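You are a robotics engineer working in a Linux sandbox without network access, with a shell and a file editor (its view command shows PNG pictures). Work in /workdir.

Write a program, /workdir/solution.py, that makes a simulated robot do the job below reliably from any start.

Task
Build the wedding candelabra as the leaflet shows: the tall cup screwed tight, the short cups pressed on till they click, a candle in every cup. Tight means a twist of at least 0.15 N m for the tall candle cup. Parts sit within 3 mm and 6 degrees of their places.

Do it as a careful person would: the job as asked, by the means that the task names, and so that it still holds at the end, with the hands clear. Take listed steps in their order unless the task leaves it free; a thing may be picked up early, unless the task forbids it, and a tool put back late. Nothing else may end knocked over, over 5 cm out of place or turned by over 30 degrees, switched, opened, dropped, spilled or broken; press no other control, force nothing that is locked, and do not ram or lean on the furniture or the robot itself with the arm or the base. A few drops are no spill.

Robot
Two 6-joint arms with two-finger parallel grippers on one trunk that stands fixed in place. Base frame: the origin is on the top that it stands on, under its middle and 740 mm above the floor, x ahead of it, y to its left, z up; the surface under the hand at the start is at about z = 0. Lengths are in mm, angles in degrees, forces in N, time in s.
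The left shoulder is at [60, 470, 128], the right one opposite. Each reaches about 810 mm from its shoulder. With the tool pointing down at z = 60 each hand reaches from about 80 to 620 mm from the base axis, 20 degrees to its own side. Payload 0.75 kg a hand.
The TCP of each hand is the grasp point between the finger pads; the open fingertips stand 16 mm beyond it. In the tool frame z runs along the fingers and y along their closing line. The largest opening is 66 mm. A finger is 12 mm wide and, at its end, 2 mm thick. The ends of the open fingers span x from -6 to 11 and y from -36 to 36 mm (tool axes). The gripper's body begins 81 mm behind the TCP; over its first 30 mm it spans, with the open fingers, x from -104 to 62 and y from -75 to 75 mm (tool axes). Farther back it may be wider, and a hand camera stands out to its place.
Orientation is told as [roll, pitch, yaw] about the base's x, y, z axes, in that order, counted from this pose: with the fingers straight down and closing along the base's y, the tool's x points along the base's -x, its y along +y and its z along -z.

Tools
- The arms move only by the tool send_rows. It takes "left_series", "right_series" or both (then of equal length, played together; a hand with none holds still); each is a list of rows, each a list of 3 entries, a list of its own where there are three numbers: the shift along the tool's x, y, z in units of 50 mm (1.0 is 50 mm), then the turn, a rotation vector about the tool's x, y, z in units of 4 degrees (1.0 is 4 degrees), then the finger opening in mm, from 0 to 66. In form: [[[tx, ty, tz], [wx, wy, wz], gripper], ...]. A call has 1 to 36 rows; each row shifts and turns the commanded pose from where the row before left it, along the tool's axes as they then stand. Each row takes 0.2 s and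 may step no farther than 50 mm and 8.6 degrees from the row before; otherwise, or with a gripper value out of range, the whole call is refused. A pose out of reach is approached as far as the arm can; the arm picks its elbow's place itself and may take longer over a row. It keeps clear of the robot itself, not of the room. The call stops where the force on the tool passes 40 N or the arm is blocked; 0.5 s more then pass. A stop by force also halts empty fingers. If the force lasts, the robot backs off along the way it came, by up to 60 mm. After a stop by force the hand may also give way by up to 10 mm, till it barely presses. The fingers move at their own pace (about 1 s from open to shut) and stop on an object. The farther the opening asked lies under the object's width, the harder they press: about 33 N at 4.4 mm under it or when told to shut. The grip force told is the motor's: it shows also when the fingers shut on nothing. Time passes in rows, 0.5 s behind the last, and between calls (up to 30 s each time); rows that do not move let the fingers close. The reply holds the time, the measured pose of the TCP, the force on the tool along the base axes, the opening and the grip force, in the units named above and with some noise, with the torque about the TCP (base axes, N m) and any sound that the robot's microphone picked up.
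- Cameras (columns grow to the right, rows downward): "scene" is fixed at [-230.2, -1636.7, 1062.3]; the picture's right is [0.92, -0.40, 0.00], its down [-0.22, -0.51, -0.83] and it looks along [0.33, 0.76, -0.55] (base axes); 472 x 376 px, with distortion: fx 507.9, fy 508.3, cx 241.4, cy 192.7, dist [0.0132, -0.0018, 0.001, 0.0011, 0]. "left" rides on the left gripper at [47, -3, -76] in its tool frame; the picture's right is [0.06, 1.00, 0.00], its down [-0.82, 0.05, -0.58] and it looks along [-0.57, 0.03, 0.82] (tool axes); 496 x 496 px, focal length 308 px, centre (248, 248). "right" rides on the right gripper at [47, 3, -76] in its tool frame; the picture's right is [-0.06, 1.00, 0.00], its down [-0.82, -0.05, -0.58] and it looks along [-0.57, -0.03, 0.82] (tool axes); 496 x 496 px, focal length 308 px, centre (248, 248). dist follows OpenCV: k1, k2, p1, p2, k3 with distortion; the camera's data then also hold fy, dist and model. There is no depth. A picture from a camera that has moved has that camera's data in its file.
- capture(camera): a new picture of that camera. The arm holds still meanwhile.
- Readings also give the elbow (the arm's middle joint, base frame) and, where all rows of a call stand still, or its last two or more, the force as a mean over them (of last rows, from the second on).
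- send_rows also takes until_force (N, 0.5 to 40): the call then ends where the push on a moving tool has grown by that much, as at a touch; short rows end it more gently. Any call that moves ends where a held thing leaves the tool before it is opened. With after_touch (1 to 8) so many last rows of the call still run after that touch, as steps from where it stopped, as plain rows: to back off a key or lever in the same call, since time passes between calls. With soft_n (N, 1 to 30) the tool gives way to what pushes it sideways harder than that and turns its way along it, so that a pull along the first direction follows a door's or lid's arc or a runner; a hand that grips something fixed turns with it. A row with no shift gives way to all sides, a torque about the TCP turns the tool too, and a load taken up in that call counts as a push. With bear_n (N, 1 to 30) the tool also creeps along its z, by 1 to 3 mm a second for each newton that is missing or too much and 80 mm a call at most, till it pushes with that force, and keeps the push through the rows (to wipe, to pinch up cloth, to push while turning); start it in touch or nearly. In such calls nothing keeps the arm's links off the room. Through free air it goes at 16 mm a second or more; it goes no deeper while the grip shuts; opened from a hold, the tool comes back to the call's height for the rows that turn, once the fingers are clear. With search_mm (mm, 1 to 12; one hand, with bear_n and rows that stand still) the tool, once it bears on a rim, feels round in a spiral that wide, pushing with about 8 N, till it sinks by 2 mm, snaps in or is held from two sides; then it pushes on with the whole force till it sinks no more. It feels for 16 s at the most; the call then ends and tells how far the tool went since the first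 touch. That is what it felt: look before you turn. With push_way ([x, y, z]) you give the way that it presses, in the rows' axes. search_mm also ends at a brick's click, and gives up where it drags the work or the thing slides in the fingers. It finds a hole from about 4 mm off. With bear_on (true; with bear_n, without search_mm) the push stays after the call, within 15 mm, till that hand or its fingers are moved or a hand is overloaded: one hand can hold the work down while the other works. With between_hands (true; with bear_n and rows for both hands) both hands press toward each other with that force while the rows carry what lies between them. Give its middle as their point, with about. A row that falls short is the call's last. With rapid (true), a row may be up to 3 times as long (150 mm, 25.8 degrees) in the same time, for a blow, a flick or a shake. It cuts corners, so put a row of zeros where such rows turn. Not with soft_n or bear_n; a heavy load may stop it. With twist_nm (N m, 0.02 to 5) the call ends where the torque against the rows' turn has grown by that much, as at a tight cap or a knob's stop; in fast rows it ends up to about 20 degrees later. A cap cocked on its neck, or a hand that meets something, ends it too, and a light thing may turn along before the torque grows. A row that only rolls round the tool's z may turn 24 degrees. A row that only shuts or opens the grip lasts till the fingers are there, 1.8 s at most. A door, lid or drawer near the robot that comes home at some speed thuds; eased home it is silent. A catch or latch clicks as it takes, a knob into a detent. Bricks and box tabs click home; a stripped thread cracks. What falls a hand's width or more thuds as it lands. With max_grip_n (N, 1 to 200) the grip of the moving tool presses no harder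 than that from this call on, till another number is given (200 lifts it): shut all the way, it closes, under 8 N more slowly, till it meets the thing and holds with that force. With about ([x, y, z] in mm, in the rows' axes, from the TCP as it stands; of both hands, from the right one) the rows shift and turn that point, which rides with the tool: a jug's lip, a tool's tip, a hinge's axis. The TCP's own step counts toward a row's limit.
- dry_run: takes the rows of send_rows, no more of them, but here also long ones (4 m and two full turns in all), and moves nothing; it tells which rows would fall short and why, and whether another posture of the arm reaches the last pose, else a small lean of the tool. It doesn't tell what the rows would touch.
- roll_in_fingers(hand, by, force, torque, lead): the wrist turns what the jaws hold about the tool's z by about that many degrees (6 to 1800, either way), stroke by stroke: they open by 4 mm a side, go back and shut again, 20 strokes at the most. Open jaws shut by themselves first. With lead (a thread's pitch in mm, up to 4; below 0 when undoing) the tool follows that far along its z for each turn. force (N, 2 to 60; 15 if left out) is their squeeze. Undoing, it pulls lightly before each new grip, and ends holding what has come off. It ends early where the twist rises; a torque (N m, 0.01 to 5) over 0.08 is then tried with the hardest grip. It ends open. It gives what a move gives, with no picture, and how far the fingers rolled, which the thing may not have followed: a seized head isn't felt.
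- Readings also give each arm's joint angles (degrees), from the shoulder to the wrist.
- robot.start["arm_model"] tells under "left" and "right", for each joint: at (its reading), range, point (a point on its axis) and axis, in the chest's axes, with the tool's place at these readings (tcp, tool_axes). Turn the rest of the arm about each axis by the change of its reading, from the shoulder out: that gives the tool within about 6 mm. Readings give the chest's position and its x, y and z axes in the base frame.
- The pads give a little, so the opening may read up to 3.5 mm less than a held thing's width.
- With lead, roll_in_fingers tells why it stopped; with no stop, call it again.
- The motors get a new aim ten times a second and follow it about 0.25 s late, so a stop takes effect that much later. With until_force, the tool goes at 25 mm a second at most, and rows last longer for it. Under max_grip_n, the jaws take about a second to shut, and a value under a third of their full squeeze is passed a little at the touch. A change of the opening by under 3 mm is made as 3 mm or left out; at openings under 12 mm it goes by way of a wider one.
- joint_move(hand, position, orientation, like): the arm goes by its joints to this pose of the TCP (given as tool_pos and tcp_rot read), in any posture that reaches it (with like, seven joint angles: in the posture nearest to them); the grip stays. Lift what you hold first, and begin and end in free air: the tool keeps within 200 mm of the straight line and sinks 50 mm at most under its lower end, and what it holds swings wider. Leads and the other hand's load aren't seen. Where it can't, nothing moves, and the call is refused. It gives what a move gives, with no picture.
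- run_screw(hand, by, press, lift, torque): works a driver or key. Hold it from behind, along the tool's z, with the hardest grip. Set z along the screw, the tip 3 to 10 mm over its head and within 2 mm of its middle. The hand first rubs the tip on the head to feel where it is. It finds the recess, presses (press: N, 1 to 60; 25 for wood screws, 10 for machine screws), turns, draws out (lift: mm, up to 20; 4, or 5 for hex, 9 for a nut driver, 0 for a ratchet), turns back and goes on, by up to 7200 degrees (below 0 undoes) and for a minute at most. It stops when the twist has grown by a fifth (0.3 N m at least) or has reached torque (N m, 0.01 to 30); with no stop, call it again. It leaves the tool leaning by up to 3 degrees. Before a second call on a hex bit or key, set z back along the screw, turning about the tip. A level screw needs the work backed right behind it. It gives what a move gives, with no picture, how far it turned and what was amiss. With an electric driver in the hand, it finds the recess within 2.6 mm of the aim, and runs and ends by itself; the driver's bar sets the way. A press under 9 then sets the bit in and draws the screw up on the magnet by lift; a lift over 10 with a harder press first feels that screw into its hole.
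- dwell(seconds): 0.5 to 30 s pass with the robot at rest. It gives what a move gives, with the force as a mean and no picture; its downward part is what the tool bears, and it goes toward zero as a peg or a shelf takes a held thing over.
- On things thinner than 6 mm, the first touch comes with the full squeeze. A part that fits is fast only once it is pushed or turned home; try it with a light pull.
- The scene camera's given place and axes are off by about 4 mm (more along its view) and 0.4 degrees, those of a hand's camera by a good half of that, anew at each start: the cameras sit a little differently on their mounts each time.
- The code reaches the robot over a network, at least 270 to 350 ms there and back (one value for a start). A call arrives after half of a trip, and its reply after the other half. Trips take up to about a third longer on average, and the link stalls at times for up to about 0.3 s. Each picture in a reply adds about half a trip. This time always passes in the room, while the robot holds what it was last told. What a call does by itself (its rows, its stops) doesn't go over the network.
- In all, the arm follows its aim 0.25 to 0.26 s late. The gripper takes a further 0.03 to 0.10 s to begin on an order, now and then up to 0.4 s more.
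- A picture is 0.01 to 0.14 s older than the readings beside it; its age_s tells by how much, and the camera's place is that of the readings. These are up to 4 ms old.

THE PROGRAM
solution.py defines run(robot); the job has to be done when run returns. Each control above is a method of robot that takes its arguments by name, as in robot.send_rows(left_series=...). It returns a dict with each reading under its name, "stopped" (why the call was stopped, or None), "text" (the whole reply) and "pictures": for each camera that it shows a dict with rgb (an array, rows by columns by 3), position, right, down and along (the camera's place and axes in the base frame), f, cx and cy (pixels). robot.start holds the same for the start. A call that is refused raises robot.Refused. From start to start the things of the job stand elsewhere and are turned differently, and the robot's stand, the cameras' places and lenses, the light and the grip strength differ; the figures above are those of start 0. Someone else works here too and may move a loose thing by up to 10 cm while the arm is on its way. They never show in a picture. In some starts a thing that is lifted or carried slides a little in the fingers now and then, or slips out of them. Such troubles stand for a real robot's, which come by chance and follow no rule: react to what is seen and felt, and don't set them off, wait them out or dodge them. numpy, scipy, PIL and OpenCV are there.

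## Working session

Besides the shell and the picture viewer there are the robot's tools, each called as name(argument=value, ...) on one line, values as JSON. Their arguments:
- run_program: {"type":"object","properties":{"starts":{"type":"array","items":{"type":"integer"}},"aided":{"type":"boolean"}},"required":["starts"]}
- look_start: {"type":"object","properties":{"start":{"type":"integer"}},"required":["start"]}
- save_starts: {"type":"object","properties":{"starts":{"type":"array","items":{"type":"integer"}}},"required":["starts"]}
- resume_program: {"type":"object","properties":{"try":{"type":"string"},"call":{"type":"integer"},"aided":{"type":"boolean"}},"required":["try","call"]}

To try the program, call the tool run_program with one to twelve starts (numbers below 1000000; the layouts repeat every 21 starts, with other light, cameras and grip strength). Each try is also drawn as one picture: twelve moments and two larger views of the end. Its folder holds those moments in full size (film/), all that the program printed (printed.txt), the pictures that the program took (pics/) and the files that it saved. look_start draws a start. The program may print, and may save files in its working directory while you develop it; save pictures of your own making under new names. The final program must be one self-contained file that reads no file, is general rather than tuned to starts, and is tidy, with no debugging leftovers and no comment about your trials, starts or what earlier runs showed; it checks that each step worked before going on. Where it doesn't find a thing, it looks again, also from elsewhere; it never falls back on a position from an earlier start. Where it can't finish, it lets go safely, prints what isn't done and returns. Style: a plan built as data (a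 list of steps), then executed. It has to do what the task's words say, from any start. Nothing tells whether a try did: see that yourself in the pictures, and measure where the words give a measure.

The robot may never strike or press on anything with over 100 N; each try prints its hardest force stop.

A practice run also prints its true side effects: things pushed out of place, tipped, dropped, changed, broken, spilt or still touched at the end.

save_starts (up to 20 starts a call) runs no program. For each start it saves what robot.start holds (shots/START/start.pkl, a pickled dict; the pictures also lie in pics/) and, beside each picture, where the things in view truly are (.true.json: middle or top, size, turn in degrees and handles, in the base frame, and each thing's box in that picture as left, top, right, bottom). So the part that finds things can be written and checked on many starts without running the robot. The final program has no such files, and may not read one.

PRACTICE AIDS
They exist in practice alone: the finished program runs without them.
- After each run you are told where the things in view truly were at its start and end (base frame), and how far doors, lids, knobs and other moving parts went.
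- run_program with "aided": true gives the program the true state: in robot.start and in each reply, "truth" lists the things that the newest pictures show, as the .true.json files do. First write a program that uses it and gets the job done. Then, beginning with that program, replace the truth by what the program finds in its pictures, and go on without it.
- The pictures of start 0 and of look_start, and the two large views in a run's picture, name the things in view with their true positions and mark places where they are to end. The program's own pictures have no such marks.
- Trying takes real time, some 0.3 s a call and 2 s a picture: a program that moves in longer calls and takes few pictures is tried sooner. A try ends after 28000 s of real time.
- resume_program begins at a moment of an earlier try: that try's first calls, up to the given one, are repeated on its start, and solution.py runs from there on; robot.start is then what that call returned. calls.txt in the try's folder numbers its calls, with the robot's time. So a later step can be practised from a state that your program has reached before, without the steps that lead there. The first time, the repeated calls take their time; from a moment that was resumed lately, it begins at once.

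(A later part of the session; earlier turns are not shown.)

```bash
cd /workdir; cat src/30* src/40*
```

```text
# ---------------------------------------------------------------- pictures

TABLE_LOW, TABLE_HIGH = np.array([-20.0, -800.0]), np.array([660.0, 300.0])


def mount_of(side):
    """The hand camera's pose in the tool frame, as it is meant to be."""
    sign = 1 if side == "right" else -1
    pose = shift(47.0, 2.8 * sign, -75.7)
    axes = [[-0.0599 * sign, -0.8166, -0.574], [0.9982, -0.049 * sign, -0.0344 * sign], [0.0, -0.5751, 0.8181]]
    pose[:3, :3] = Rotation.from_matrix(axes).as_matrix()
    return pose


def finger_outline(gap, sign):
    """Corners of a finger as the hand camera sees it: outer edge, two tip corners, inner edge."""
    corners = np.array([[14.06, 16.14, -15], [8.64, 0.07, 16], [-1.51, -0.12, 15.31], [-18.2, 4.58, -30]])
    return (corners + [0, gap / 2, 0]) * [1, sign, 1]


def ramp(values, low, high):
    return np.clip((values - low) / (high - low), 0, 1)


def likeness(colour, rgb):
    """How much pixels look like one of the named colours, from 0 to 1."""
    red, green, blue = np.moveaxis(np.log(rgb / 225 + 0.03), -1, 0)
    warm, yellow = red - green, green - blue
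    if colour == "brass":
        return ramp(yellow - 0.6 * warm, 0.17, 0.33) * ramp(warm, -0.12, -0.04)
    if colour == "white":
        return ramp(yellow, 0.1, 0.05) * ramp(green, -0.9, -0.6) * ramp(warm, 0.2, 0.12)
    if colour == "pink":
        return ramp(warm - yellow, 0.4, 0.7) * ramp(warm, 0.25, 0.4)
    if colour == "green":
        return ramp(warm, -0.05, -0.13)
    if colour == "wax":
        return ramp(yellow - warm, 0.03, 0.1) * ramp(yellow, 0.33, 0.26) * ramp(warm, 0.15, 0.11) * ramp(warm, -0.05, 0.0)
    return ramp(abs(warm - 0.11), 0.11, 0.07) * ramp(abs(yellow - 0.15), 0.16, 0.12) * ramp(green, -1.5, -1.2)


class View:
    """One picture of a hand camera, with the joint readings that go with it."""

    def __init__(self, arm, picture):
        self.arm, self.gap, self.focal = arm, arm.gap, picture["f"]
        self.centre = np.array([picture["cx"], picture["cy"]]) - 0.5
        self.joints = inverse(arm.side, arm.camera_bias @ camera_pose(picture) @ inv(mount_of(arm.side)))
        self.image = cv2.GaussianBlur(picture["rgb"], (0, 0), 0.6)
        self.clear = np.zeros(self.image.shape[:2], np.uint8)
        self.clear[3:-3, 3:-3] = 1
        for sign in (-1, 1):
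            outer, near, far, inner = self.pixels(apply(inv(arm.mount), finger_outline(self.gap, sign)))
            side = self.centre[0] + sign * 400
            corners = [near + (outer - near) * 9, near, far, far + (inner - far) * 9, (side, 900)]
            cv2.fillPoly(self.clear, [np.int32(corners)], 0)
            cv2.fillPoly(self.clear, [np.int32([far + (0, 18), (side, 225), (side, 900)])], 0)
        self.clear = cv2.erode(self.clear, np.ones((7, 7)))

    @property
    def tool(self):
        return self.arm.true_pose(self.joints)

    @property
    def camera(self):
        return self.tool @ self.arm.mount

    def pixels(self, points):
        """Projects points that are given in the camera's frame."""
        return points[..., :2] / np.maximum(points[..., 2:], 1.0) * self.focal + self.centre

    def project(self, points):
        return self.pixels(apply(inv(self.camera), points))

    def sample(self, pixels, image=None):
        image = self.image if image is None else image
        return cv2.remap(image, np.float32(pixels.clip(-9, 999)), None, cv2.INTER_LINEAR).astype(np.float32)

    def shows(self, pixels):
        column, row = np.moveaxis(np.int32(pixels.clip(0, len(self.clear) - 1)), -1, 0)
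        return self.clear[row, column] > 0

    def cover(self, shape, pose):
        """Leaves out the part of the picture that a thing in the fingers takes up."""
        for x, y, radius, top in shape.bulk:
            rims = np.vstack([circle(radius + 1, z, 24) + (x, y, 0) for z in (0, top)])
            pixels = self.project(apply(pose, rims))
            cv2.fillConvexPoly(self.clear, cv2.convexHull(np.int32(pixels.clip(-2000, 2000))), 0)


def camera_pose(picture):
    pose = shift(*picture["position"])
    pose[:3, :3] = Rotation.from_matrix(np.c_[picture["right"], picture["down"], picture["along"]]).as_matrix()
    return pose


class Edges:
    """Points on a model's edges in one view, with the picture's edges found across each of them."""

    def __init__(self, view, pose, points, ways, span, pale=False):
        self.view, self.points, self.span = view, points, span
        self.to_camera = inv(view.camera) @ pose
        self.pixels = view.pixels(apply(self.to_camera, points))
        along = view.pixels(apply(self.to_camera, points + 0.1 * ways)) - self.pixels
        along /= norm(along)[:, None] + 1e-9
        self.normals = along[:, ::-1] * [-1, 1]
        self.steps = np.arange(-span - 1, span + 1.1, 0.5)
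        across = self.pixels[:, None] + self.normals[:, None] * self.steps[:, None]
        profile = np.mean([view.sample(across + along[:, None] * s) for s in (-1.2, 0, 1.2)], 0)
        change = profile[:, 2:] - profile[:, :-2]
        slope = np.maximum(-change[..., 2], 0) if pale else norm(change) / 1.4
        left, middle, right = slope[:, :-2], slope[:, 1:-1], slope[:, 2:]
        peak = (middle > left) & (middle >= right) & (middle > 3.5)
        self.offsets = self.steps[2:-2] + 0.25 * (left - right) / np.minimum(left - 2 * middle + right, -1e-6) * peak
        self.strength = peak * middle / (middle + (25 if pale else 12))

    def moved(self, motion):
        """How far across the edges the points move in the picture, for a motion in the model's frame."""
        return ((self.view.pixels(apply(self.to_camera @ motion, self.points)) - self.pixels) * self.normals).sum(1)

    def nearest(self, expected, window):
        """The offset and the strength of the best edge near the expected offset, for each point."""
        merit = self.strength * np.exp(-0.5 * ((self.offsets - np.reshape(expected, (-1, 1))) / window) ** 2)
        rows, best = np.arange(len(merit)), merit.argmax(1)
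        return self.offsets[rows, best], merit[rows, best]


def edges_of(view, shape, pose, span, others=()):
    """The edges of a part that a view should show; others are the things that may hide them."""
    eye = view.camera[:3, 3]
    points, ways = shape.edges(apply(inv(pose), eye))
    seen = view.shows(view.project(apply(pose, points)))
    for other in others:
        if seen.any():
            into = inv(other.pose)
            seen[seen] = ~other.shape.hides(apply(into @ pose, points[seen]), apply(into, eye))
    if seen.sum() < np.clip(0.2 * len(seen), 10, 30):
        return None
    return Edges(view, pose, points[seen], ways[seen], span, pale=shape is SLAB)


def fit(shape, pose, views, spread, others=(), pivot=np.eye(4)):
    """Moves a part's pose till its edges match the views.

    It moves by about the spread: along the axes of the pivot, a pose in the part's frame, and about them.
    Returns the pose, and from 0 to 1 how well the edges are borne out.
    """
    def motion(values):
        return pivot @ twist(values) @ inv(pivot)

    spread = np.maximum(np.array(spread, float), 1e-3)
    start, random, quality = pose, np.random.default_rng(0), 0.0
    for narrowing in (1.0, 0.3, 0.0):
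        found = []
        for view in views:
            scale = view.focal / norm(view.camera[:3, 3] - pose[:3, 3])
            span = np.ceil(3 + narrowing * scale * 2 * (spread[:3].max() + spread[3:].max()))
            found.append(edges_of(view, shape, pose, min(span, 40), others))
        found = [edges for edges in found if edges]
        if not found:
            return pose, 0.0
        slopes = [np.transpose([edges.moved(motion(step)) / 0.01 for step in 0.01 * np.eye(6)]) for edges in found]
        gone, best = untwist(inv(start @ pivot) @ pose @ pivot), np.zeros(6)
        for share in (1.0, 0.4, 0.15) if narrowing else ():
            trials = np.vstack([best, best + random.normal(size=(500, 6)) * spread * narrowing * share])
            merit = -0.006 * (((trials + gone) / spread) ** 2).sum(1) * sum(len(s) for s in slopes)
            for edges, slope in zip(found, slopes):
                blur = 1.4 + 0.12 * edges.span * share
                field_ = ndimage.gaussian_filter1d(ndimage.maximum_filter1d(edges.strength, 3), blur) * blur
                index = np.int32((trials @ slope.T + edges.span) * 2 + 0.5).clip(0, field_.shape[1] - 1)
                merit += field_[np.arange(len(slope)), index].sum(1)
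            best = trials[merit.argmax()]
        slope = np.vstack(slopes)
        for window in (2.0, 1.5, 1.0, 0.8):
            offset, merit = np.hstack([edges.nearest(s @ best, window) for edges, s in zip(found, slopes)])
            weight = merit / (1 + (offset - slope @ best) ** 2)
            best = np.linalg.solve(slope.T @ (slope * weight[:, None]) + np.diag(spread ** -2.0),
                                   slope.T @ (weight * offset) - gone / spread ** 2)
        pose, quality = pose @ motion(best), float(np.mean(merit > 0.25))
    return pose, quality


def nearest_views(views, shape, pose, most=6):
    ends = apply(pose, [[0, 0, 0], [0, 0, shape.height]])
    shown = [view for view in views if view.shows(view.project(ends)).all()]
    return sorted(shown, key=lambda view: norm(view.camera[:3, 3] - ends[0]))[:most]


class Mosaic:
    """The colours that several views show over a stretch of the table, at any height."""
    CELL = 3.0

    def __init__(self, views, low, high):
        self.views, self.layers = views, {}
        self.grid = np.stack(np.meshgrid(*(np.arange(a, b, self.CELL) for a, b in zip(low, high)), indexing="ij"), -1)

    def layer(self, colour, z):
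        if (colour, z) not in self.layers:
            points = np.dstack([self.grid, np.full(self.grid.shape[:2], z)])
            total, count = np.zeros((2,) + points.shape[:2], np.float32)
            for view in self.views:
                pixels = view.project(points)
                weight = view.shows(pixels) * ramp(-norm(points - view.camera[:3, 3]), -750, -350)
                total += weight * likeness(colour, view.sample(pixels))
                count += weight
            self.layers[colour, z] = total / (count + 0.05)
        return self.layers[colour, z]

    def spot(self, shape, most, base=0.0, least=0.3):
        """The likeliest poses of a part that stands at the height base, going by its colours."""
        yaws = np.arange(0, shape.period or 1, 4.0)
        scores = np.zeros((len(yaws),) + self.grid.shape[:2], np.float32)
        for score, yaw in zip(scores, yaws):
            for colour, points, weight in shape.marks:
                layer = self.layer(colour, base + points[0, 2])
                for x, y, _ in apply(turn("z", yaw), points) / self.CELL:
                    move = np.float32([[1, 0, -y], [0, 1, -x]])
                    score += weight / len(points) * cv2.warpAffine(layer, move, layer.shape[::-1])
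        score = cv2.GaussianBlur(scores.max(0), (0, 0), 1.0)
        peaks = np.argwhere((score == ndimage.maximum_filter(score, 9)) & (score > least))
        peaks = sorted(peaks, key=lambda peak: -score[tuple(peak)])[:most]
        return [(shift(*self.grid[i, j], base) @ turn("z", yaws[scores[:, i, j].argmax()]), float(score[i, j]))
                for i, j in peaks]


def stereo_points(first, second):
    """Points on textured surfaces, from two views taken side by side."""
    def grey(view):
        return cv2.cvtColor(view.image, cv2.COLOR_RGB2GRAY).astype(np.float32)[::2, ::2]

    def mean(image):
        return cv2.blur(image, (5, 5))

    a, b = grey(first), grey(second)
    lens = np.array([[first.focal / 2, 0, first.centre[0] / 2], [0, first.focal / 2, first.centre[1] / 2], [0, 0, 1]])
    step = inv(second.camera) @ first.camera
    spread_a = mean(a * a) - mean(a) ** 2
    nearness = np.linspace(1 / 1500, 1 / 100, 110)
    match = np.zeros((len(nearness),) + a.shape, np.float32)
    for layer, near in zip(match, nearness):
        plane = lens @ (step[:3, :3] + np.outer(step[:3, 3], [0, 0, near])) @ inv(lens)
        warped, clear = (cv2.warpPerspective(image, plane, a.shape, flags=cv2.INTER_LINEAR | cv2.WARP_INVERSE_MAP)
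                         for image in (b, second.clear[::2, ::2].astype(np.float32)))
        layer[:] = ((mean(a * warped) - mean(a) * mean(warped)) * (mean(clear) > 0.99)
                    / np.sqrt((spread_a + 2) * (mean(warped * warped) - mean(warped) ** 2 + 2)))
    best, index = match.max(0), match.argmax(0)
    rival = np.where(abs(np.arange(len(nearness))[:, None, None] - index) > 3, match, -1).max(0)
    good = (best > 0.88) & (best - rival > 0.12) & (mean(first.clear[::2, ::2].astype(np.float32)) > 0.99)
    labels = np.where(good, index + 9, 0).astype(np.int16)
    cv2.filterSpeckles(labels, 0, 25, 2)
    rows, columns = np.nonzero(labels)
    rays = np.c_[columns, rows, np.ones(len(rows))] @ inv(lens).T
    points = rays / nearness[index[rows, columns], None]
    return apply(first.camera, points[points[:, 2] > 130])
# ---------------------------------------------------------------- the arms

OPEN = 66.0
ROW_GRAIN = np.array([0.1, 0.1, 0.1, 0.01, 0.01, 0.01])     # the robot rounds each row to this
WAIST, LIFT, WRIST = 0, 1, 4
# how far each joint stays behind its command: under the arm's weight, and for friction
SAG, FRICTION = np.radians([0, -1.82, -0.69, 0, -4.0, 0]), np.radians([0.22, 0.78, 0.48, 0.21, 0.26, 0.23])


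def weight_on(joints, push=0.0):
    """The torque (kg m) that the arm's weight puts on each joint, while the tool pushes down on something."""
    _, shoulder, elbow, _, wrist, _ = np.moveaxis(joints, -1, 0)
    borne = push / 9810
    hand = (0.09 - borne * HAND) * np.sin(shoulder + elbow + wrist)
    forearm = (0.42 - borne * FOREARM) * np.sin(shoulder + elbow) + hand
    upper_arm = (0.13 - borne * ELBOW_OFFSET) * np.cos(shoulder) + (0.66 - borne * UPPER_ARM) * np.sin(shoulder) + forearm
    return np.stack([0 * hand, upper_arm, forearm, 0 * hand, hand, 0 * hand], -1)


class Arm:
    """One arm. All poses given to it and taken from it are true ones, corrected by its calibration."""

    # joint offsets, shift and lean of the foot, shift and turn of the camera, give of shoulder, elbow and wrist
    ERROR_SPREAD = np.array([2.0] * 6 + [4, 4, 4, 0.3, 0.3] + [2, 2, 3, 0.25, 0.25, 0.25] + [0.5, 0.5, 1.0])

    def __init__(self, robot, side):
        self.robot, self.side, self.reply = robot, side, robot.start
        self.errors = np.zeros(len(self.ERROR_SPREAD))
        self.opening, self.held, self.clicked = OPEN, None, False
        self.camera_bias = shift(*((self.reading @ mount_of(side))[:3, 3] - robot.start["pictures"][side]["position"]))
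        self.anchor()

    # ---- where it is

    @property
    def reading(self):
        roll, pitch, yaw = self.reply[self.side + "_tcp_rot"]
        axes = turn("z", yaw) @ turn("y", pitch) @ turn("x", roll) @ tool_axes(0)
        return shift(*self.reply[self.side + "_tool_pos"]) @ axes

    @property
    def gap(self):
        return self.reply[self.side + "_finger_gap"]

    @property
    def joints(self):
        return inverse(self.side, self.reading)

    @property
    def pose(self):
        return self.true_pose(self.joints)

    @property
    def mount(self):
        return shift(*self.errors[11:14]) @ mount_of(self.side) @ twist(np.r_[MIDDLE, self.errors[14:17]])

    @property
    def support(self):
        """The upward force on the tool, from the shoulder's torque; it includes that joint's friction."""
        lever = (self.reading[:3, 3] - SHOULDER[self.side]) / 1000
        torque = np.cross(lever, self.reply[self.side + "_contact_force"]) + self.reply[self.side + "_moment"]
        return (torque[0] * lever[1] - torque[1] * lever[0]) / (lever[:2] @ lever[:2])

    def deflection(self, joints):
        """How far the joints truly are from their readings, in radians."""
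        return np.radians(self.errors[:6] + weight_on(joints) * np.insert(self.errors[17:], [0, 2, 3], 0))

    def foot(self):
        shoulder = shift(*SHOULDER[self.side])
        return shoulder @ twist(np.r_[self.errors[6:11], 0]) @ inv(shoulder)

    def true_pose(self, joints):
        return self.foot() @ forward(self.side, joints + self.deflection(joints))

    def joints_for(self, pose):
        """The joint readings at which the tool truly has this pose."""
        true = inverse(self.side, inv(self.foot()) @ pose)
        return true - self.deflection(true - self.deflection(true))

    def reaches(self, poses):
        joints = self.joints_for(poses)
        return ((joints > JOINT_MIN) & (joints < JOINT_MAX)).all(-1)

    def miss(self, point=MIDDLE):
        """How far a point that rides with the tool is from where the goal would have it."""
        return apply(self.pose, point) - apply(self.goal, point)

    def look(self):
        return View(self, self.robot.capture(camera=self.side)["pictures"][self.side])

    # ---- moving it

    def call(self, control, **arguments):
        self.reply = getattr(self.robot, control)(**arguments)
        self.clicked |= any(sound in self.reply["text"] for sound in ("snap", "click"))
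        return self.reply["text"]

    def anchor(self):
        """Makes the commanded pose known again, and such that the arm stays where it is."""
        self.goal, self.aim, self.heading, self.lag = self.pose, self.joints, np.zeros(6), np.zeros(6)
        self.command = forward(self.side, self.aim + SAG * weight_on(self.aim))
        angles = Rotation.from_matrix((self.command @ tool_axes(0))[:3, :3]).as_euler("xyz", degrees=True)
        self.call("joint_move", hand=self.side, position=self.command[:3, 3].tolist(), orientation=angles.tolist(),
                  like=self.reply[self.side + "_joint angles"])

    def send(self, commands, **options):
        """Plays commanded poses, in as many rows as they need."""
        rows = []
        for command in commands:
            step = untwist(inv(self.command) @ command)
            for left in range(int(max(norm(step[:3]) / 48, norm(step[3:]) / 8.4)) + 1, 0, -1):
                rows.append(np.round(untwist(inv(self.command) @ command) / left / ROW_GRAIN) * ROW_GRAIN)
                self.command = self.command @ twist(rows[-1])
        rows = [[(row[:3] / 50).tolist(), (row[3:] / 4).tolist(), self.opening] for row in rows]
        for first in range(0, len(rows), 36):
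            text = self.call("send_rows", **{self.side + "_series": rows[first:first + 36]}, **options)
            short = self.reply["stopped"] or ("out of reach" if "out of reach" in text else None)
            if short:
                self.anchor()
                raise Trouble(f"the {self.side} arm stopped short: {short}")

    def drive(self, aims, push=0.0):
        """Takes the joints through the aims, leading each by its sag and, the way it turns, by its friction."""
        commands = []
        for aim in aims:
            turning = abs(aim - self.aim) > 0.0008
            self.heading = np.where(turning, np.sign(aim - self.aim), self.heading)
            self.aim = np.where(turning, aim, self.aim)
            commands.append(aim + SAG * weight_on(aim, push) + FRICTION * self.heading + self.lag)
        self.send(forward(self.side, np.array(commands)))

    def follow(self, poses):
        self.goal = poses[-1]
        self.drive(self.joints_for(np.array(poses)))

    def learn(self, gain=0.5, joints=(1, 2, 4)):
        """Adds a share of the joints' present miss to their lead."""
        self.lag = (self.lag + gain * (self.aim - self.joints) * np.isin(range(6), joints)).clip(-0.03, 0.03)

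    def slope(self, joint, point):
        """How a point that rides with the tool moves for a radian of one joint."""
        return (apply(self.true_pose(self.joints + 1e-4 * np.eye(6)[joint]), point) - apply(self.pose, point)) / 1e-4

    def turn_only(self, turns):
        """Turns some joints, {joint: radians}, from where they are, and leaves the others stuck."""
        self.aim, self.heading = self.joints, np.zeros(6)
        self.drive([self.aim + [turns.get(joint, 0.0) for joint in range(6)]])

    def align(self, point, target, tolerance, tries=8):
        """Brings a point that rides with the tool over a target, by the waist and the wrist alone."""
        for _ in range(tries):
            slopes = np.array([self.slope(joint, point)[:2] for joint in (WAIST, WRIST)])
            turns = np.linalg.solve(slopes.T, target - apply(self.pose, point)[:2])
            turns = {joint: np.clip(angle, -0.03, 0.03) for joint, angle, slope in zip((WAIST, WRIST), turns, slopes)
                     if abs(angle) * norm(slope) > tolerance}
            if not turns:
                return
            self.turn_only(turns)
            self.learn(0.5, list(turns))

    def set_fingers(self, opening, force=None):
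        self.opening = float(np.clip(opening, 0, OPEN))
        self.send([self.command], **({"max_grip_n": force} if force else {}))
```

```bash
cd /workdir; cat src/50* src/60*
```

```text
# ---------------------------------------------------------------- calibration

@dataclass
class Sighting:
    """Edge points of a landmark (of the fingers, where there is none) and where a view shows them."""
    view: View
    landmark: Thing
    points: np.ndarray
    pixels: np.ndarray
    normals: np.ndarray


def sighting_from(edges, landmark, expected=0.0):
    offset, merit = edges.nearest(expected, 1.0)
    good = merit > 0.25
    return Sighting(edges.view, landmark, edges.points[good],
                    (edges.pixels + edges.normals * offset[:, None])[good], edges.normals[good])


def sight_landmark(view, landmark, guess, spread):
    if norm(view.camera[:3, 3] - guess[:3, 3]) > 620:
        return None
    pose, quality = fit(landmark.shape, guess, [view], spread)
    edges = edges_of(view, landmark.shape, pose, 3)
    return sighting_from(edges, landmark) if edges and quality > (0.75 if landmark.shape is SLAB else 0.55) else None


def sight_fingers(view):
    points, ways = [], []
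    for sign in (-1, 1):
        corners = finger_outline(view.gap, sign)
        for a, b in zip(corners, corners[1:]):
            points.append(a + np.outer(np.linspace(0.15, 0.85, 6), b - a))
            ways.append(np.tile(sign * (a - b) / norm(b - a), (6, 1)))
    points, ways = np.vstack(points), np.vstack(ways)
    edges = Edges(view, view.tool, points, ways, 30, pale=True)
    slope = np.transpose([edges.moved(twist(step)) for step in np.eye(6)[:3]])
    trials = np.array(list(product(np.arange(-6, 6.1, 0.5), repeat=3))) * [1, 1, 1.4]
    index = np.int32((trials @ slope.T + edges.span) * 2 + 0.5).clip(0, edges.strength.shape[1] - 1)
    merit = ndimage.gaussian_filter1d(edges.strength, 2.5)[np.arange(len(slope)), index].sum(1)
    return sighting_from(edges, None, slope @ trials[merit.argmax()])


def adjust(sightings, noises):
    """Fits the arms' errors and the landmarks' places to the sightings; returns the typical miss in pixels."""
    views = list(dict.fromkeys(s.view for s in sightings))
    arms = list(dict.fromkeys(view.arm for view in views))
    landmarks = list(dict.fromkeys(s.landmark for s in sightings if s.landmark))
    counts = [len(s.points) for s in sightings]
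    points, pixels, normals = (np.vstack([getattr(s, name) for s in sightings]) for name in ("points", "pixels", "normals"))
    which_view = np.array([views.index(s.view) for s in sightings])
    which_landmark = np.array([landmarks.index(s.landmark) if s.landmark else -1 for s in sightings])
    focal = np.repeat([s.view.focal for s in sightings], counts)[:, None]
    pixels = pixels - np.repeat([s.view.centre for s in sightings], counts, 0)
    joints, size = np.array([view.joints for view in views]), len(Arm.ERROR_SPREAD)

    def residuals(x):
        tools, cameras = np.zeros((2, len(views), 4, 4))
        for i, arm in enumerate(arms):
            arm.errors = x[i * size:(i + 1) * size]
            own = [view.arm is arm for view in views]
            tools[own] = arm.true_pose(joints[own])
            cameras[own] = tools[own] @ arm.mount
        for landmark, (u, v, yaw) in zip(landmarks, x[len(arms) * size:].reshape(-1, 3)):
            landmark.pose = shift(u, v) @ turn("z", yaw)
        frames = np.where((which_landmark < 0)[:, None, None], tools[which_view],
                          np.array([landmark.pose for landmark in landmarks])[which_landmark])
        into = np.repeat(inv(cameras)[which_view] @ frames, counts, 0)
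        seen = np.einsum("nij,nj->ni", into[:, :3, :3], points) + into[:, :3, 3]
        return ((seen[:, :2] / seen[:, 2:] * focal - pixels) * normals).sum(1)

    places = np.ravel([(*landmark.xy, yaw_of(landmark.pose)) for landmark in landmarks])
    x = np.r_[np.hstack([arm.errors for arm in arms]), places]
    spread = np.hstack([Arm.ERROR_SPREAD] * len(arms) + [(99, 99, 99 if t.shape.period else 1e-3) for t in landmarks])
    for noise in noises:
        x = least_squares(residuals, x, spread, noise, 2, np.r_[np.zeros(len(arms) * size), places])
    return float(np.median(abs(residuals(x))))


def calibrate(views, plinth):
    """Finds both arms' errors from all that the views show of the plinth and the dishes."""
    own = [[view for view in views if view.arm is arm] for arm in dict.fromkeys(view.arm for view in views)]
    fingers = [sight_fingers(view) for some in own for view in some[::4]]
    sightings = []
    for view in views:
        for guess, _ in Mosaic([view], plinth.xy - 170, plinth.xy + 170).spot(SLAB, 1, least=0.45):
            odd = yaw_of(plinth.pose) - yaw_of(guess)
            sightings.append(sight_landmark(view, plinth, guess @ turn("z", odd - wrap(odd, 90)), (2, 2, 10, 3, 3, 2)))
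    sightings = [s for s in sightings if s]
    if len(sightings) < 4:
        raise Trouble("the plinth is not seen clearly enough")
    adjust(sightings + fingers, (10, 3, 1, 0.4))
    landmarks = [plinth]
    for some in own:
        for pose, _ in Mosaic(some, TABLE_LOW, TABLE_HIGH).spot(DISH, 8, least=0.4):
            new = all(norm(pose[:2, 3] - mark.xy) > (85 if mark is plinth else 40) for mark in landmarks)
            if new and sum(fit(DISH, pose, [view], (4, 4, 0, 0, 0, 0))[1] > 0.6 for view in some) >= 2:
                landmarks.append(Thing(DISH, pose))
    for spread in (4, 1.5):
        sightings = [sight_landmark(view, mark, mark.pose, (spread, spread, spread / 3, 0.2, 0.2, 0.5 * (mark is plinth)))
                     for view in views for mark in landmarks]
        miss = adjust([s for s in sightings if s] + fingers, (1, 0.4))
    if miss > 0.6:
        raise Trouble("the pictures do not agree with one another")
# ---------------------------------------------------------------- what stands on the table

PARTS = {RING: 1, CROSSPIECE: 1, COLUMN: 1, TALL_CUP: 1, SHORT_CUP: 4, DISH: 4, CANDLE: 5}
BRASS = (SHORT_CUP, TALL_CUP, COLUMN)
ROBOT_BULK = [(*at[:2], radius, top) for at in SHOULDER.values() for radius, top in ((105, 22), (62, 160))]
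ROBOT_BULK.append((0, 0, 48, 600))
# azimuth and radius about the shoulder, and tilt: from there the cameras see the whole work place
STATIONS = {"right": [(-75, 250, -20), (-25, 250, -20), (25, 250, -20), (70, 250, -20), (75, 400, -5), (50, 420, -5),
                      (25, 420, -5), (0, 400, -5), (-30, 400, -5)],
            "left": [(-30, 300, -10), (-55, 300, -15), (-78, 300, -10), (-75, 440, -5), (-55, 440, -5), (-35, 440, -5)]}
PARKED = {"right": (-20, 300, 280, 0, 0, 0), "left": (10, 300, 280, 0, 0, 0)}
# yaw, tilt, distance and roll of views round a point
NEAR_ORBIT = [(0, 0, 290, 0), (45, 0, 300, 0), (80, 10, 290, 0), (40, 30, 350, 0), (0, 35, 390, 0), (-40, 30, 350, 0),
              (-80, 10, 290, 0), (-45, -10, 290, 0), (0, -20, 280, 0), (0, 5, 320, 20), (0, 5, 320, -20)]
OVERVIEW = [(20, 20, 300, 0), (-20, 20, 300, 0), (0, 35, 320, 0)]
FAR_ORBIT = [(0, 35, 430, 0), (20, 40, 470, 0), (-20, 40, 470, 0), (0, 48, 580, 0), (15, 45, 560, 0), (-15, 45, 560, 0)]


def hand_balls(gap):
    """Balls (x, y, z, radius) in the tool frame that together fill the hand; the fingers' ends come first."""
    balls = []
    for z in (15, 8, 0, -10, -20, -32, -45, -58):
        radius = min(1 + (16 - z) / 4, 11)
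        for x in np.linspace(-2 - 0.37 * (16 - z) + radius, 9 + 0.18 * (16 - z) - radius, 3):
            balls += [(x, sign * (gap / 2 + radius), z, radius) for sign in (-1, 1)]
    balls += [(x, y, -96, 15) for x in (-22, 0, 22) for y in range(-60, 61, 20)]
    balls += [(x, y, -96, 15) for x in (-45, -67, -89) for y in (-20, 0, 20)]
    balls += [(52, y, -84, 22) for y in (-10, 10)]
    return np.array(balls + [(0, 0, z, 42) for z in (-130, -165, -200)])


def looking_at(side, point, yaw, tilt, distance, roll):
    azimuth = polar(side, shift(*point))[0]
    return (shift(*point) @ tool_axes(azimuth + yaw, tilt) @ turn("x", roll)
            @ shift(0.23 * distance - 47, 0, 76 - 0.973 * distance))


class Clutter:
    """Whatever else stands about, as the distance to it from any point."""
    CELL, LOW, SIZE = 5.0, np.array([-250.0, -900.0, 0.0]), (210, 320, 80)

    def __init__(self, points, things):
        for x, y, radius, top in np.vstack([thing.bulk for thing in things] + [ROBOT_BULK]):
            points = points[(norm(points[:, :2] - (x, y)) > radius + 14) | (points[:, 2] > top + 30)]
        cells = np.int32((points - self.LOW) / self.CELL)
        cells = cells[((cells >= (0, 0, 4)) & (cells < self.SIZE)).all(1)]
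        filled = np.zeros(self.SIZE, bool)
        filled[tuple(cells.T)] = True
        labels, _ = ndimage.label(ndimage.binary_dilation(filled), np.ones((3, 3, 3)))
        filled &= (np.bincount(labels[filled]) >= 12)[labels]
        levels = np.arange(self.SIZE[2])
        filled = levels < ndimage.grey_closing((filled * (levels + 1)).max(2), 7)[..., None]
        filled[0, 0, 0] = True
        self.distances = np.float32(ndimage.distance_transform_edt(~filled) - 0.5) * self.CELL

    def distance(self, points):
        cells = np.int32((points - self.LOW) / self.CELL).clip(0, np.array(self.SIZE) - 1)
        return self.distances[tuple(np.moveaxis(cells, -1, 0))]


class Bench:
    """The arms, the things that they know of, and the ways between them."""

    def __init__(self, robot):
        self.arms = {side: Arm(robot, side) for side in SHOULDER}
        self.things, self.lost, self.plinth, self.clutter, self.spots = [], [], None, None, None

    def seat(self, step):
        """Where a step's part belongs; once the crosspiece is on, that is reckoned from it."""
        for thing in self.things:
            if thing.placed and thing.shape is CROSSPIECE:
                return shift(*thing.xy) @ turn("z", yaw_of(self.plinth.pose) + wrap(
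                    yaw_of(thing.pose) - yaw_of(self.plinth.pose), 90)) @ step.seat
        return self.plinth.pose @ step.seat

    def lose(self, thing):
        self.things.remove(thing)
        self.lost.append(thing)

    def loose(self, shape):
        return [thing for thing in self.things if thing.shape is shape and not thing.placed]

    def standing(self, *left_out):
        held = [arm.held for arm in self.arms.values()]
        return [thing for thing in self.things if thing not in held and thing not in left_out]

    # ---- room

    def room(self, arm, poses, gap, things, carried=None, bulk=()):
        """For each tool pose, how far the hand, the forearm and what is carried stay from everything."""
        balls = hand_balls(gap)
        if carried:
            points = apply(carried.pose, carried.shape.underside)
            balls = np.vstack([balls, np.c_[points, np.zeros(len(points))]])
        centres = np.einsum("nij,mj->nmi", poses[:, :3, :3], balls[:, :3]) + poses[:, None, :3, 3]
        waist, shoulder = np.degrees(inverse(arm.side, poses).T[:2])
        elbow = (turn("z", waist) @ turn("y", shoulder))[:, :3, :3] @ (ELBOW_OFFSET, 0, UPPER_ARM) + SHOULDER[arm.side]
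        wrist = poses[:, :3, 3] - HAND * poses[:, :3, 2]
        forearm = wrist[:, None] + (elbow - wrist)[:, None] * np.array([0.15, 0.3, 0.45, 0.6])[:, None]
        centres, radii = np.hstack([centres, forearm]), np.r_[balls[:, 3], [32] * 4]
        x, y, z = np.moveaxis(centres, -1, 0)
        room = z + 16 * (np.arange(len(radii)) < 24)
        if self.clutter:
            room = np.minimum(room, self.clutter.distance(centres))
        for u, v, radius, top in np.vstack([thing.bulk for thing in things] + [ROBOT_BULK] + list(bulk)):
            room = np.minimum(room, np.hypot(np.maximum(np.hypot(x - u, y - v) - radius, 0), np.maximum(z - top, 0)))
        return (room - radii).min(1)

    def route(self, arm, start, goal, gap, things, carried=None):
        """Corners (polar values) of a way with room to spare: up, in, round the shoulder, out and down."""
        def raised(values, height):
            tries = values + np.outer(np.arange(0, max(height - values[2], 0) + 1, 5), [0, 0, 1, 0, 0, 0])
            return tries[max(np.argmin(np.r_[arm.reaches(from_polar(arm.side, tries)), False]) - 1, 0)]

        start, end = polar(arm.side, start), polar(arm.side, goal)
        best_room, best = 4.0, None
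        ways = sorted(product([0] + list(range(100, 401, 40)), (900, 480, 400, 320)),
                      key=lambda way: max(way[0], start[2], end[2]) + max(max(start[1], end[1]) - way[1], 0))
        for height, radius in ways:
            first, last = raised(start, height), raised(end, height)
            corners = [first] + [np.r_[c[0], np.clip(c[1], 170, radius), max(c[2], height), c[3:]]
                                 for c in (first, last) if height or radius < 900] + [last]
            poses = np.vstack([sweep(arm.side, a, b, 14) for a, b in zip(corners, corners[1:])])
            if arm.reaches(poses[:-1]).all():
                room = self.room(arm, poses, gap, things, carried).min()
                if room > best_room:
                    best_room, best = room, [start] + corners + [end]
                if room > 22:
                    break
        return best

    def travel(self, arm, goal):
        for other in self.arms.values():
            if other is not arm and norm(other.goal[:3, 3] - from_polar(other.side, PARKED[other.side])[:3, 3]) > 150:
                self.go(other, from_polar(other.side, PARKED[other.side]))
        self.go(arm, goal)

    def go(self, arm, goal):
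        corners = self.route(arm, arm.goal, goal, max(arm.gap, arm.opening), self.standing(), arm.held)
        if corners is None:
            raise Trouble(f"the {arm.side} arm finds no clear way")
        legs = [sweep(arm.side, a, b, 26 if arm.held else 33, eased=True) for a, b in zip(corners, corners[1:])
                if norm(b - a) > 0.01]
        arm.lag = arm.lag / 2
        arm.follow(np.vstack(legs + [goal[None]]))

    def views_from(self, arm, poses):
        views = []
        for pose in poses:
            if arm.reaches(pose) and self.room(arm, pose[None], OPEN, self.standing())[0] > 30:
                self.travel(arm, pose)
                views.append(arm.look())
        return views

    # ---- finding things

    def pairs(self, arm, turned=0.0):
        """Two views side by side from each of the arm's stations."""
        stations = [from_polar(arm.side, (azimuth + turned, radius, 265, 0, tilt, 0))
                    for azimuth, radius, tilt in STATIONS[arm.side]]
        pairs = [self.views_from(arm, [station @ shift(y=-20), station @ shift(y=20)]) for station in stations]
        return [pair for pair in pairs if len(pair) == 2]

    def orbit(self, arm, point, views, lowest=200):
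        poses = [looking_at(arm.side, point, *view) for view in views]
        return self.views_from(arm, [pose for pose in poses if pose[2, 3] > lowest])

    def survey(self):
        """Calibrates the arms, and finds the plinth, the parts and what else is in the way."""
        right, left = self.arms["right"], self.arms["left"]
        pairs = self.pairs(right)
        found = [spot for view, _ in pairs for spot in Mosaic([view], TABLE_LOW, TABLE_HIGH).spot(SLAB, 1, least=0.45)]
        if not found:
            raise Trouble("the plinth is not to be seen")
        pose = max(found, key=lambda spot: spot[1])[0]
        plinth = Thing(SLAB, shift(*pose[:2, 3]) @ turn("z", wrap(yaw_of(pose), 90)), placed=True)
        views = self.orbit(right, np.r_[plinth.xy, PLINTH_TOP], NEAR_ORBIT)
        left_pairs = self.pairs(left)
        views += self.orbit(left, np.r_[plinth.xy, PLINTH_TOP], FAR_ORBIT)
        dishes = Mosaic([view for view, _ in left_pairs], (60, -100), (400, 260)).spot(DISH, 3, least=0.6)
        for pose, _ in sorted(dishes, key=lambda spot: norm(spot[0][:2, 3] - (200, 200)))[:1]:
            views += self.orbit(left, pose[:3, 3] + (0, 0, 35), NEAR_ORBIT, lowest=225)
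        pairs += left_pairs
        views += [view for pair in pairs for view in pair]
        calibrate(views, plinth)
        for arm in self.arms.values():
            arm.goal = arm.true_pose(arm.aim)
        self.plinth, self.things = plinth, [plinth]
        mosaic = Mosaic(views, TABLE_LOW, TABLE_HIGH)
        self.add_parts(mosaic)
        candles = np.array([candle.xy for candle in self.loose(CANDLE)])
        if len(candles) > 1:
            x, y = np.linalg.svd(candles - candles.mean(0))[2][0]
            self.things.append(Thing(RACK, shift(*candles.mean(0)) @ turn("z", np.degrees(np.arctan2(y, x)))))
        self.clutter = Clutter(np.vstack([stereo_points(*pair) for pair in pairs]), self.things)
        wood = ndimage.uniform_filter(mosaic.layer("wood", 0.0), 25)
        spots = mosaic.grid[::8, ::8][wood[::8, ::8] > 0.6]
        self.spots = spots[(abs(spots - (300, plinth.xy[1] / 2 - 100)) < (190, 330)).all(1)]

    def resight_stand(self):
        """Measures anew how the plinth stands, and the crosspiece on it."""
        views = self.orbit(self.arms["right"], np.r_[self.plinth.xy, 80], OVERVIEW)
        for thing in self.things:
            if thing.placed and thing.shape in (SLAB, CROSSPIECE):
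                pose, quality = fit(thing.shape, thing.pose, views, (3, 3, 0, 0, 0, 3), self.standing(thing))
                if quality > 0.45:
                    thing.pose = pose

    def search(self):
        """Looks for the parts that are lost, round the places where they were last seen."""
        while self.lost:
            thing = self.lost.pop()
            side = "left" if thing.xy[1] > 60 else "right"
            views = self.orbit(self.arms[side], np.r_[thing.xy, 10], NEAR_ORBIT[:9:2])
            self.add_parts(Mosaic(views, thing.xy - 170, thing.xy + 170))

    def add_parts(self, mosaic):
        """Adds the parts that the views show standing and that are not yet known."""
        for shape, count in PARTS.items():
            missing = count - sum(thing.shape is shape for thing in self.things)
            found = []
            for guess, _ in mosaic.spot(shape, 20, RACK_FLOOR * (shape is CANDLE), 0.15 if shape is CANDLE else 0.5):
                if missing and all(norm(guess[:2, 3] - thing.xy) > 15 for thing in self.standing()):
                    views = nearest_views(mosaic.views, shape, guess)
                    fits = {kind: fit(kind, guess, views, (4, 4, 0, 0, 0, 3 * bool(shape.period)))
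                            for kind in (BRASS if shape in BRASS else [shape])}
                    if max(fits, key=lambda kind: fits[kind][1]) is shape and fits[shape][1] > 0.5:
                        found.append(fits[shape])
            for pose, _ in sorted(found, key=lambda result: -result[1]):
                if missing and all(norm(pose[:2, 3] - thing.xy) > 15 for thing in self.standing()):
                    self.things.append(Thing(shape, pose))
                    missing -= 1
```

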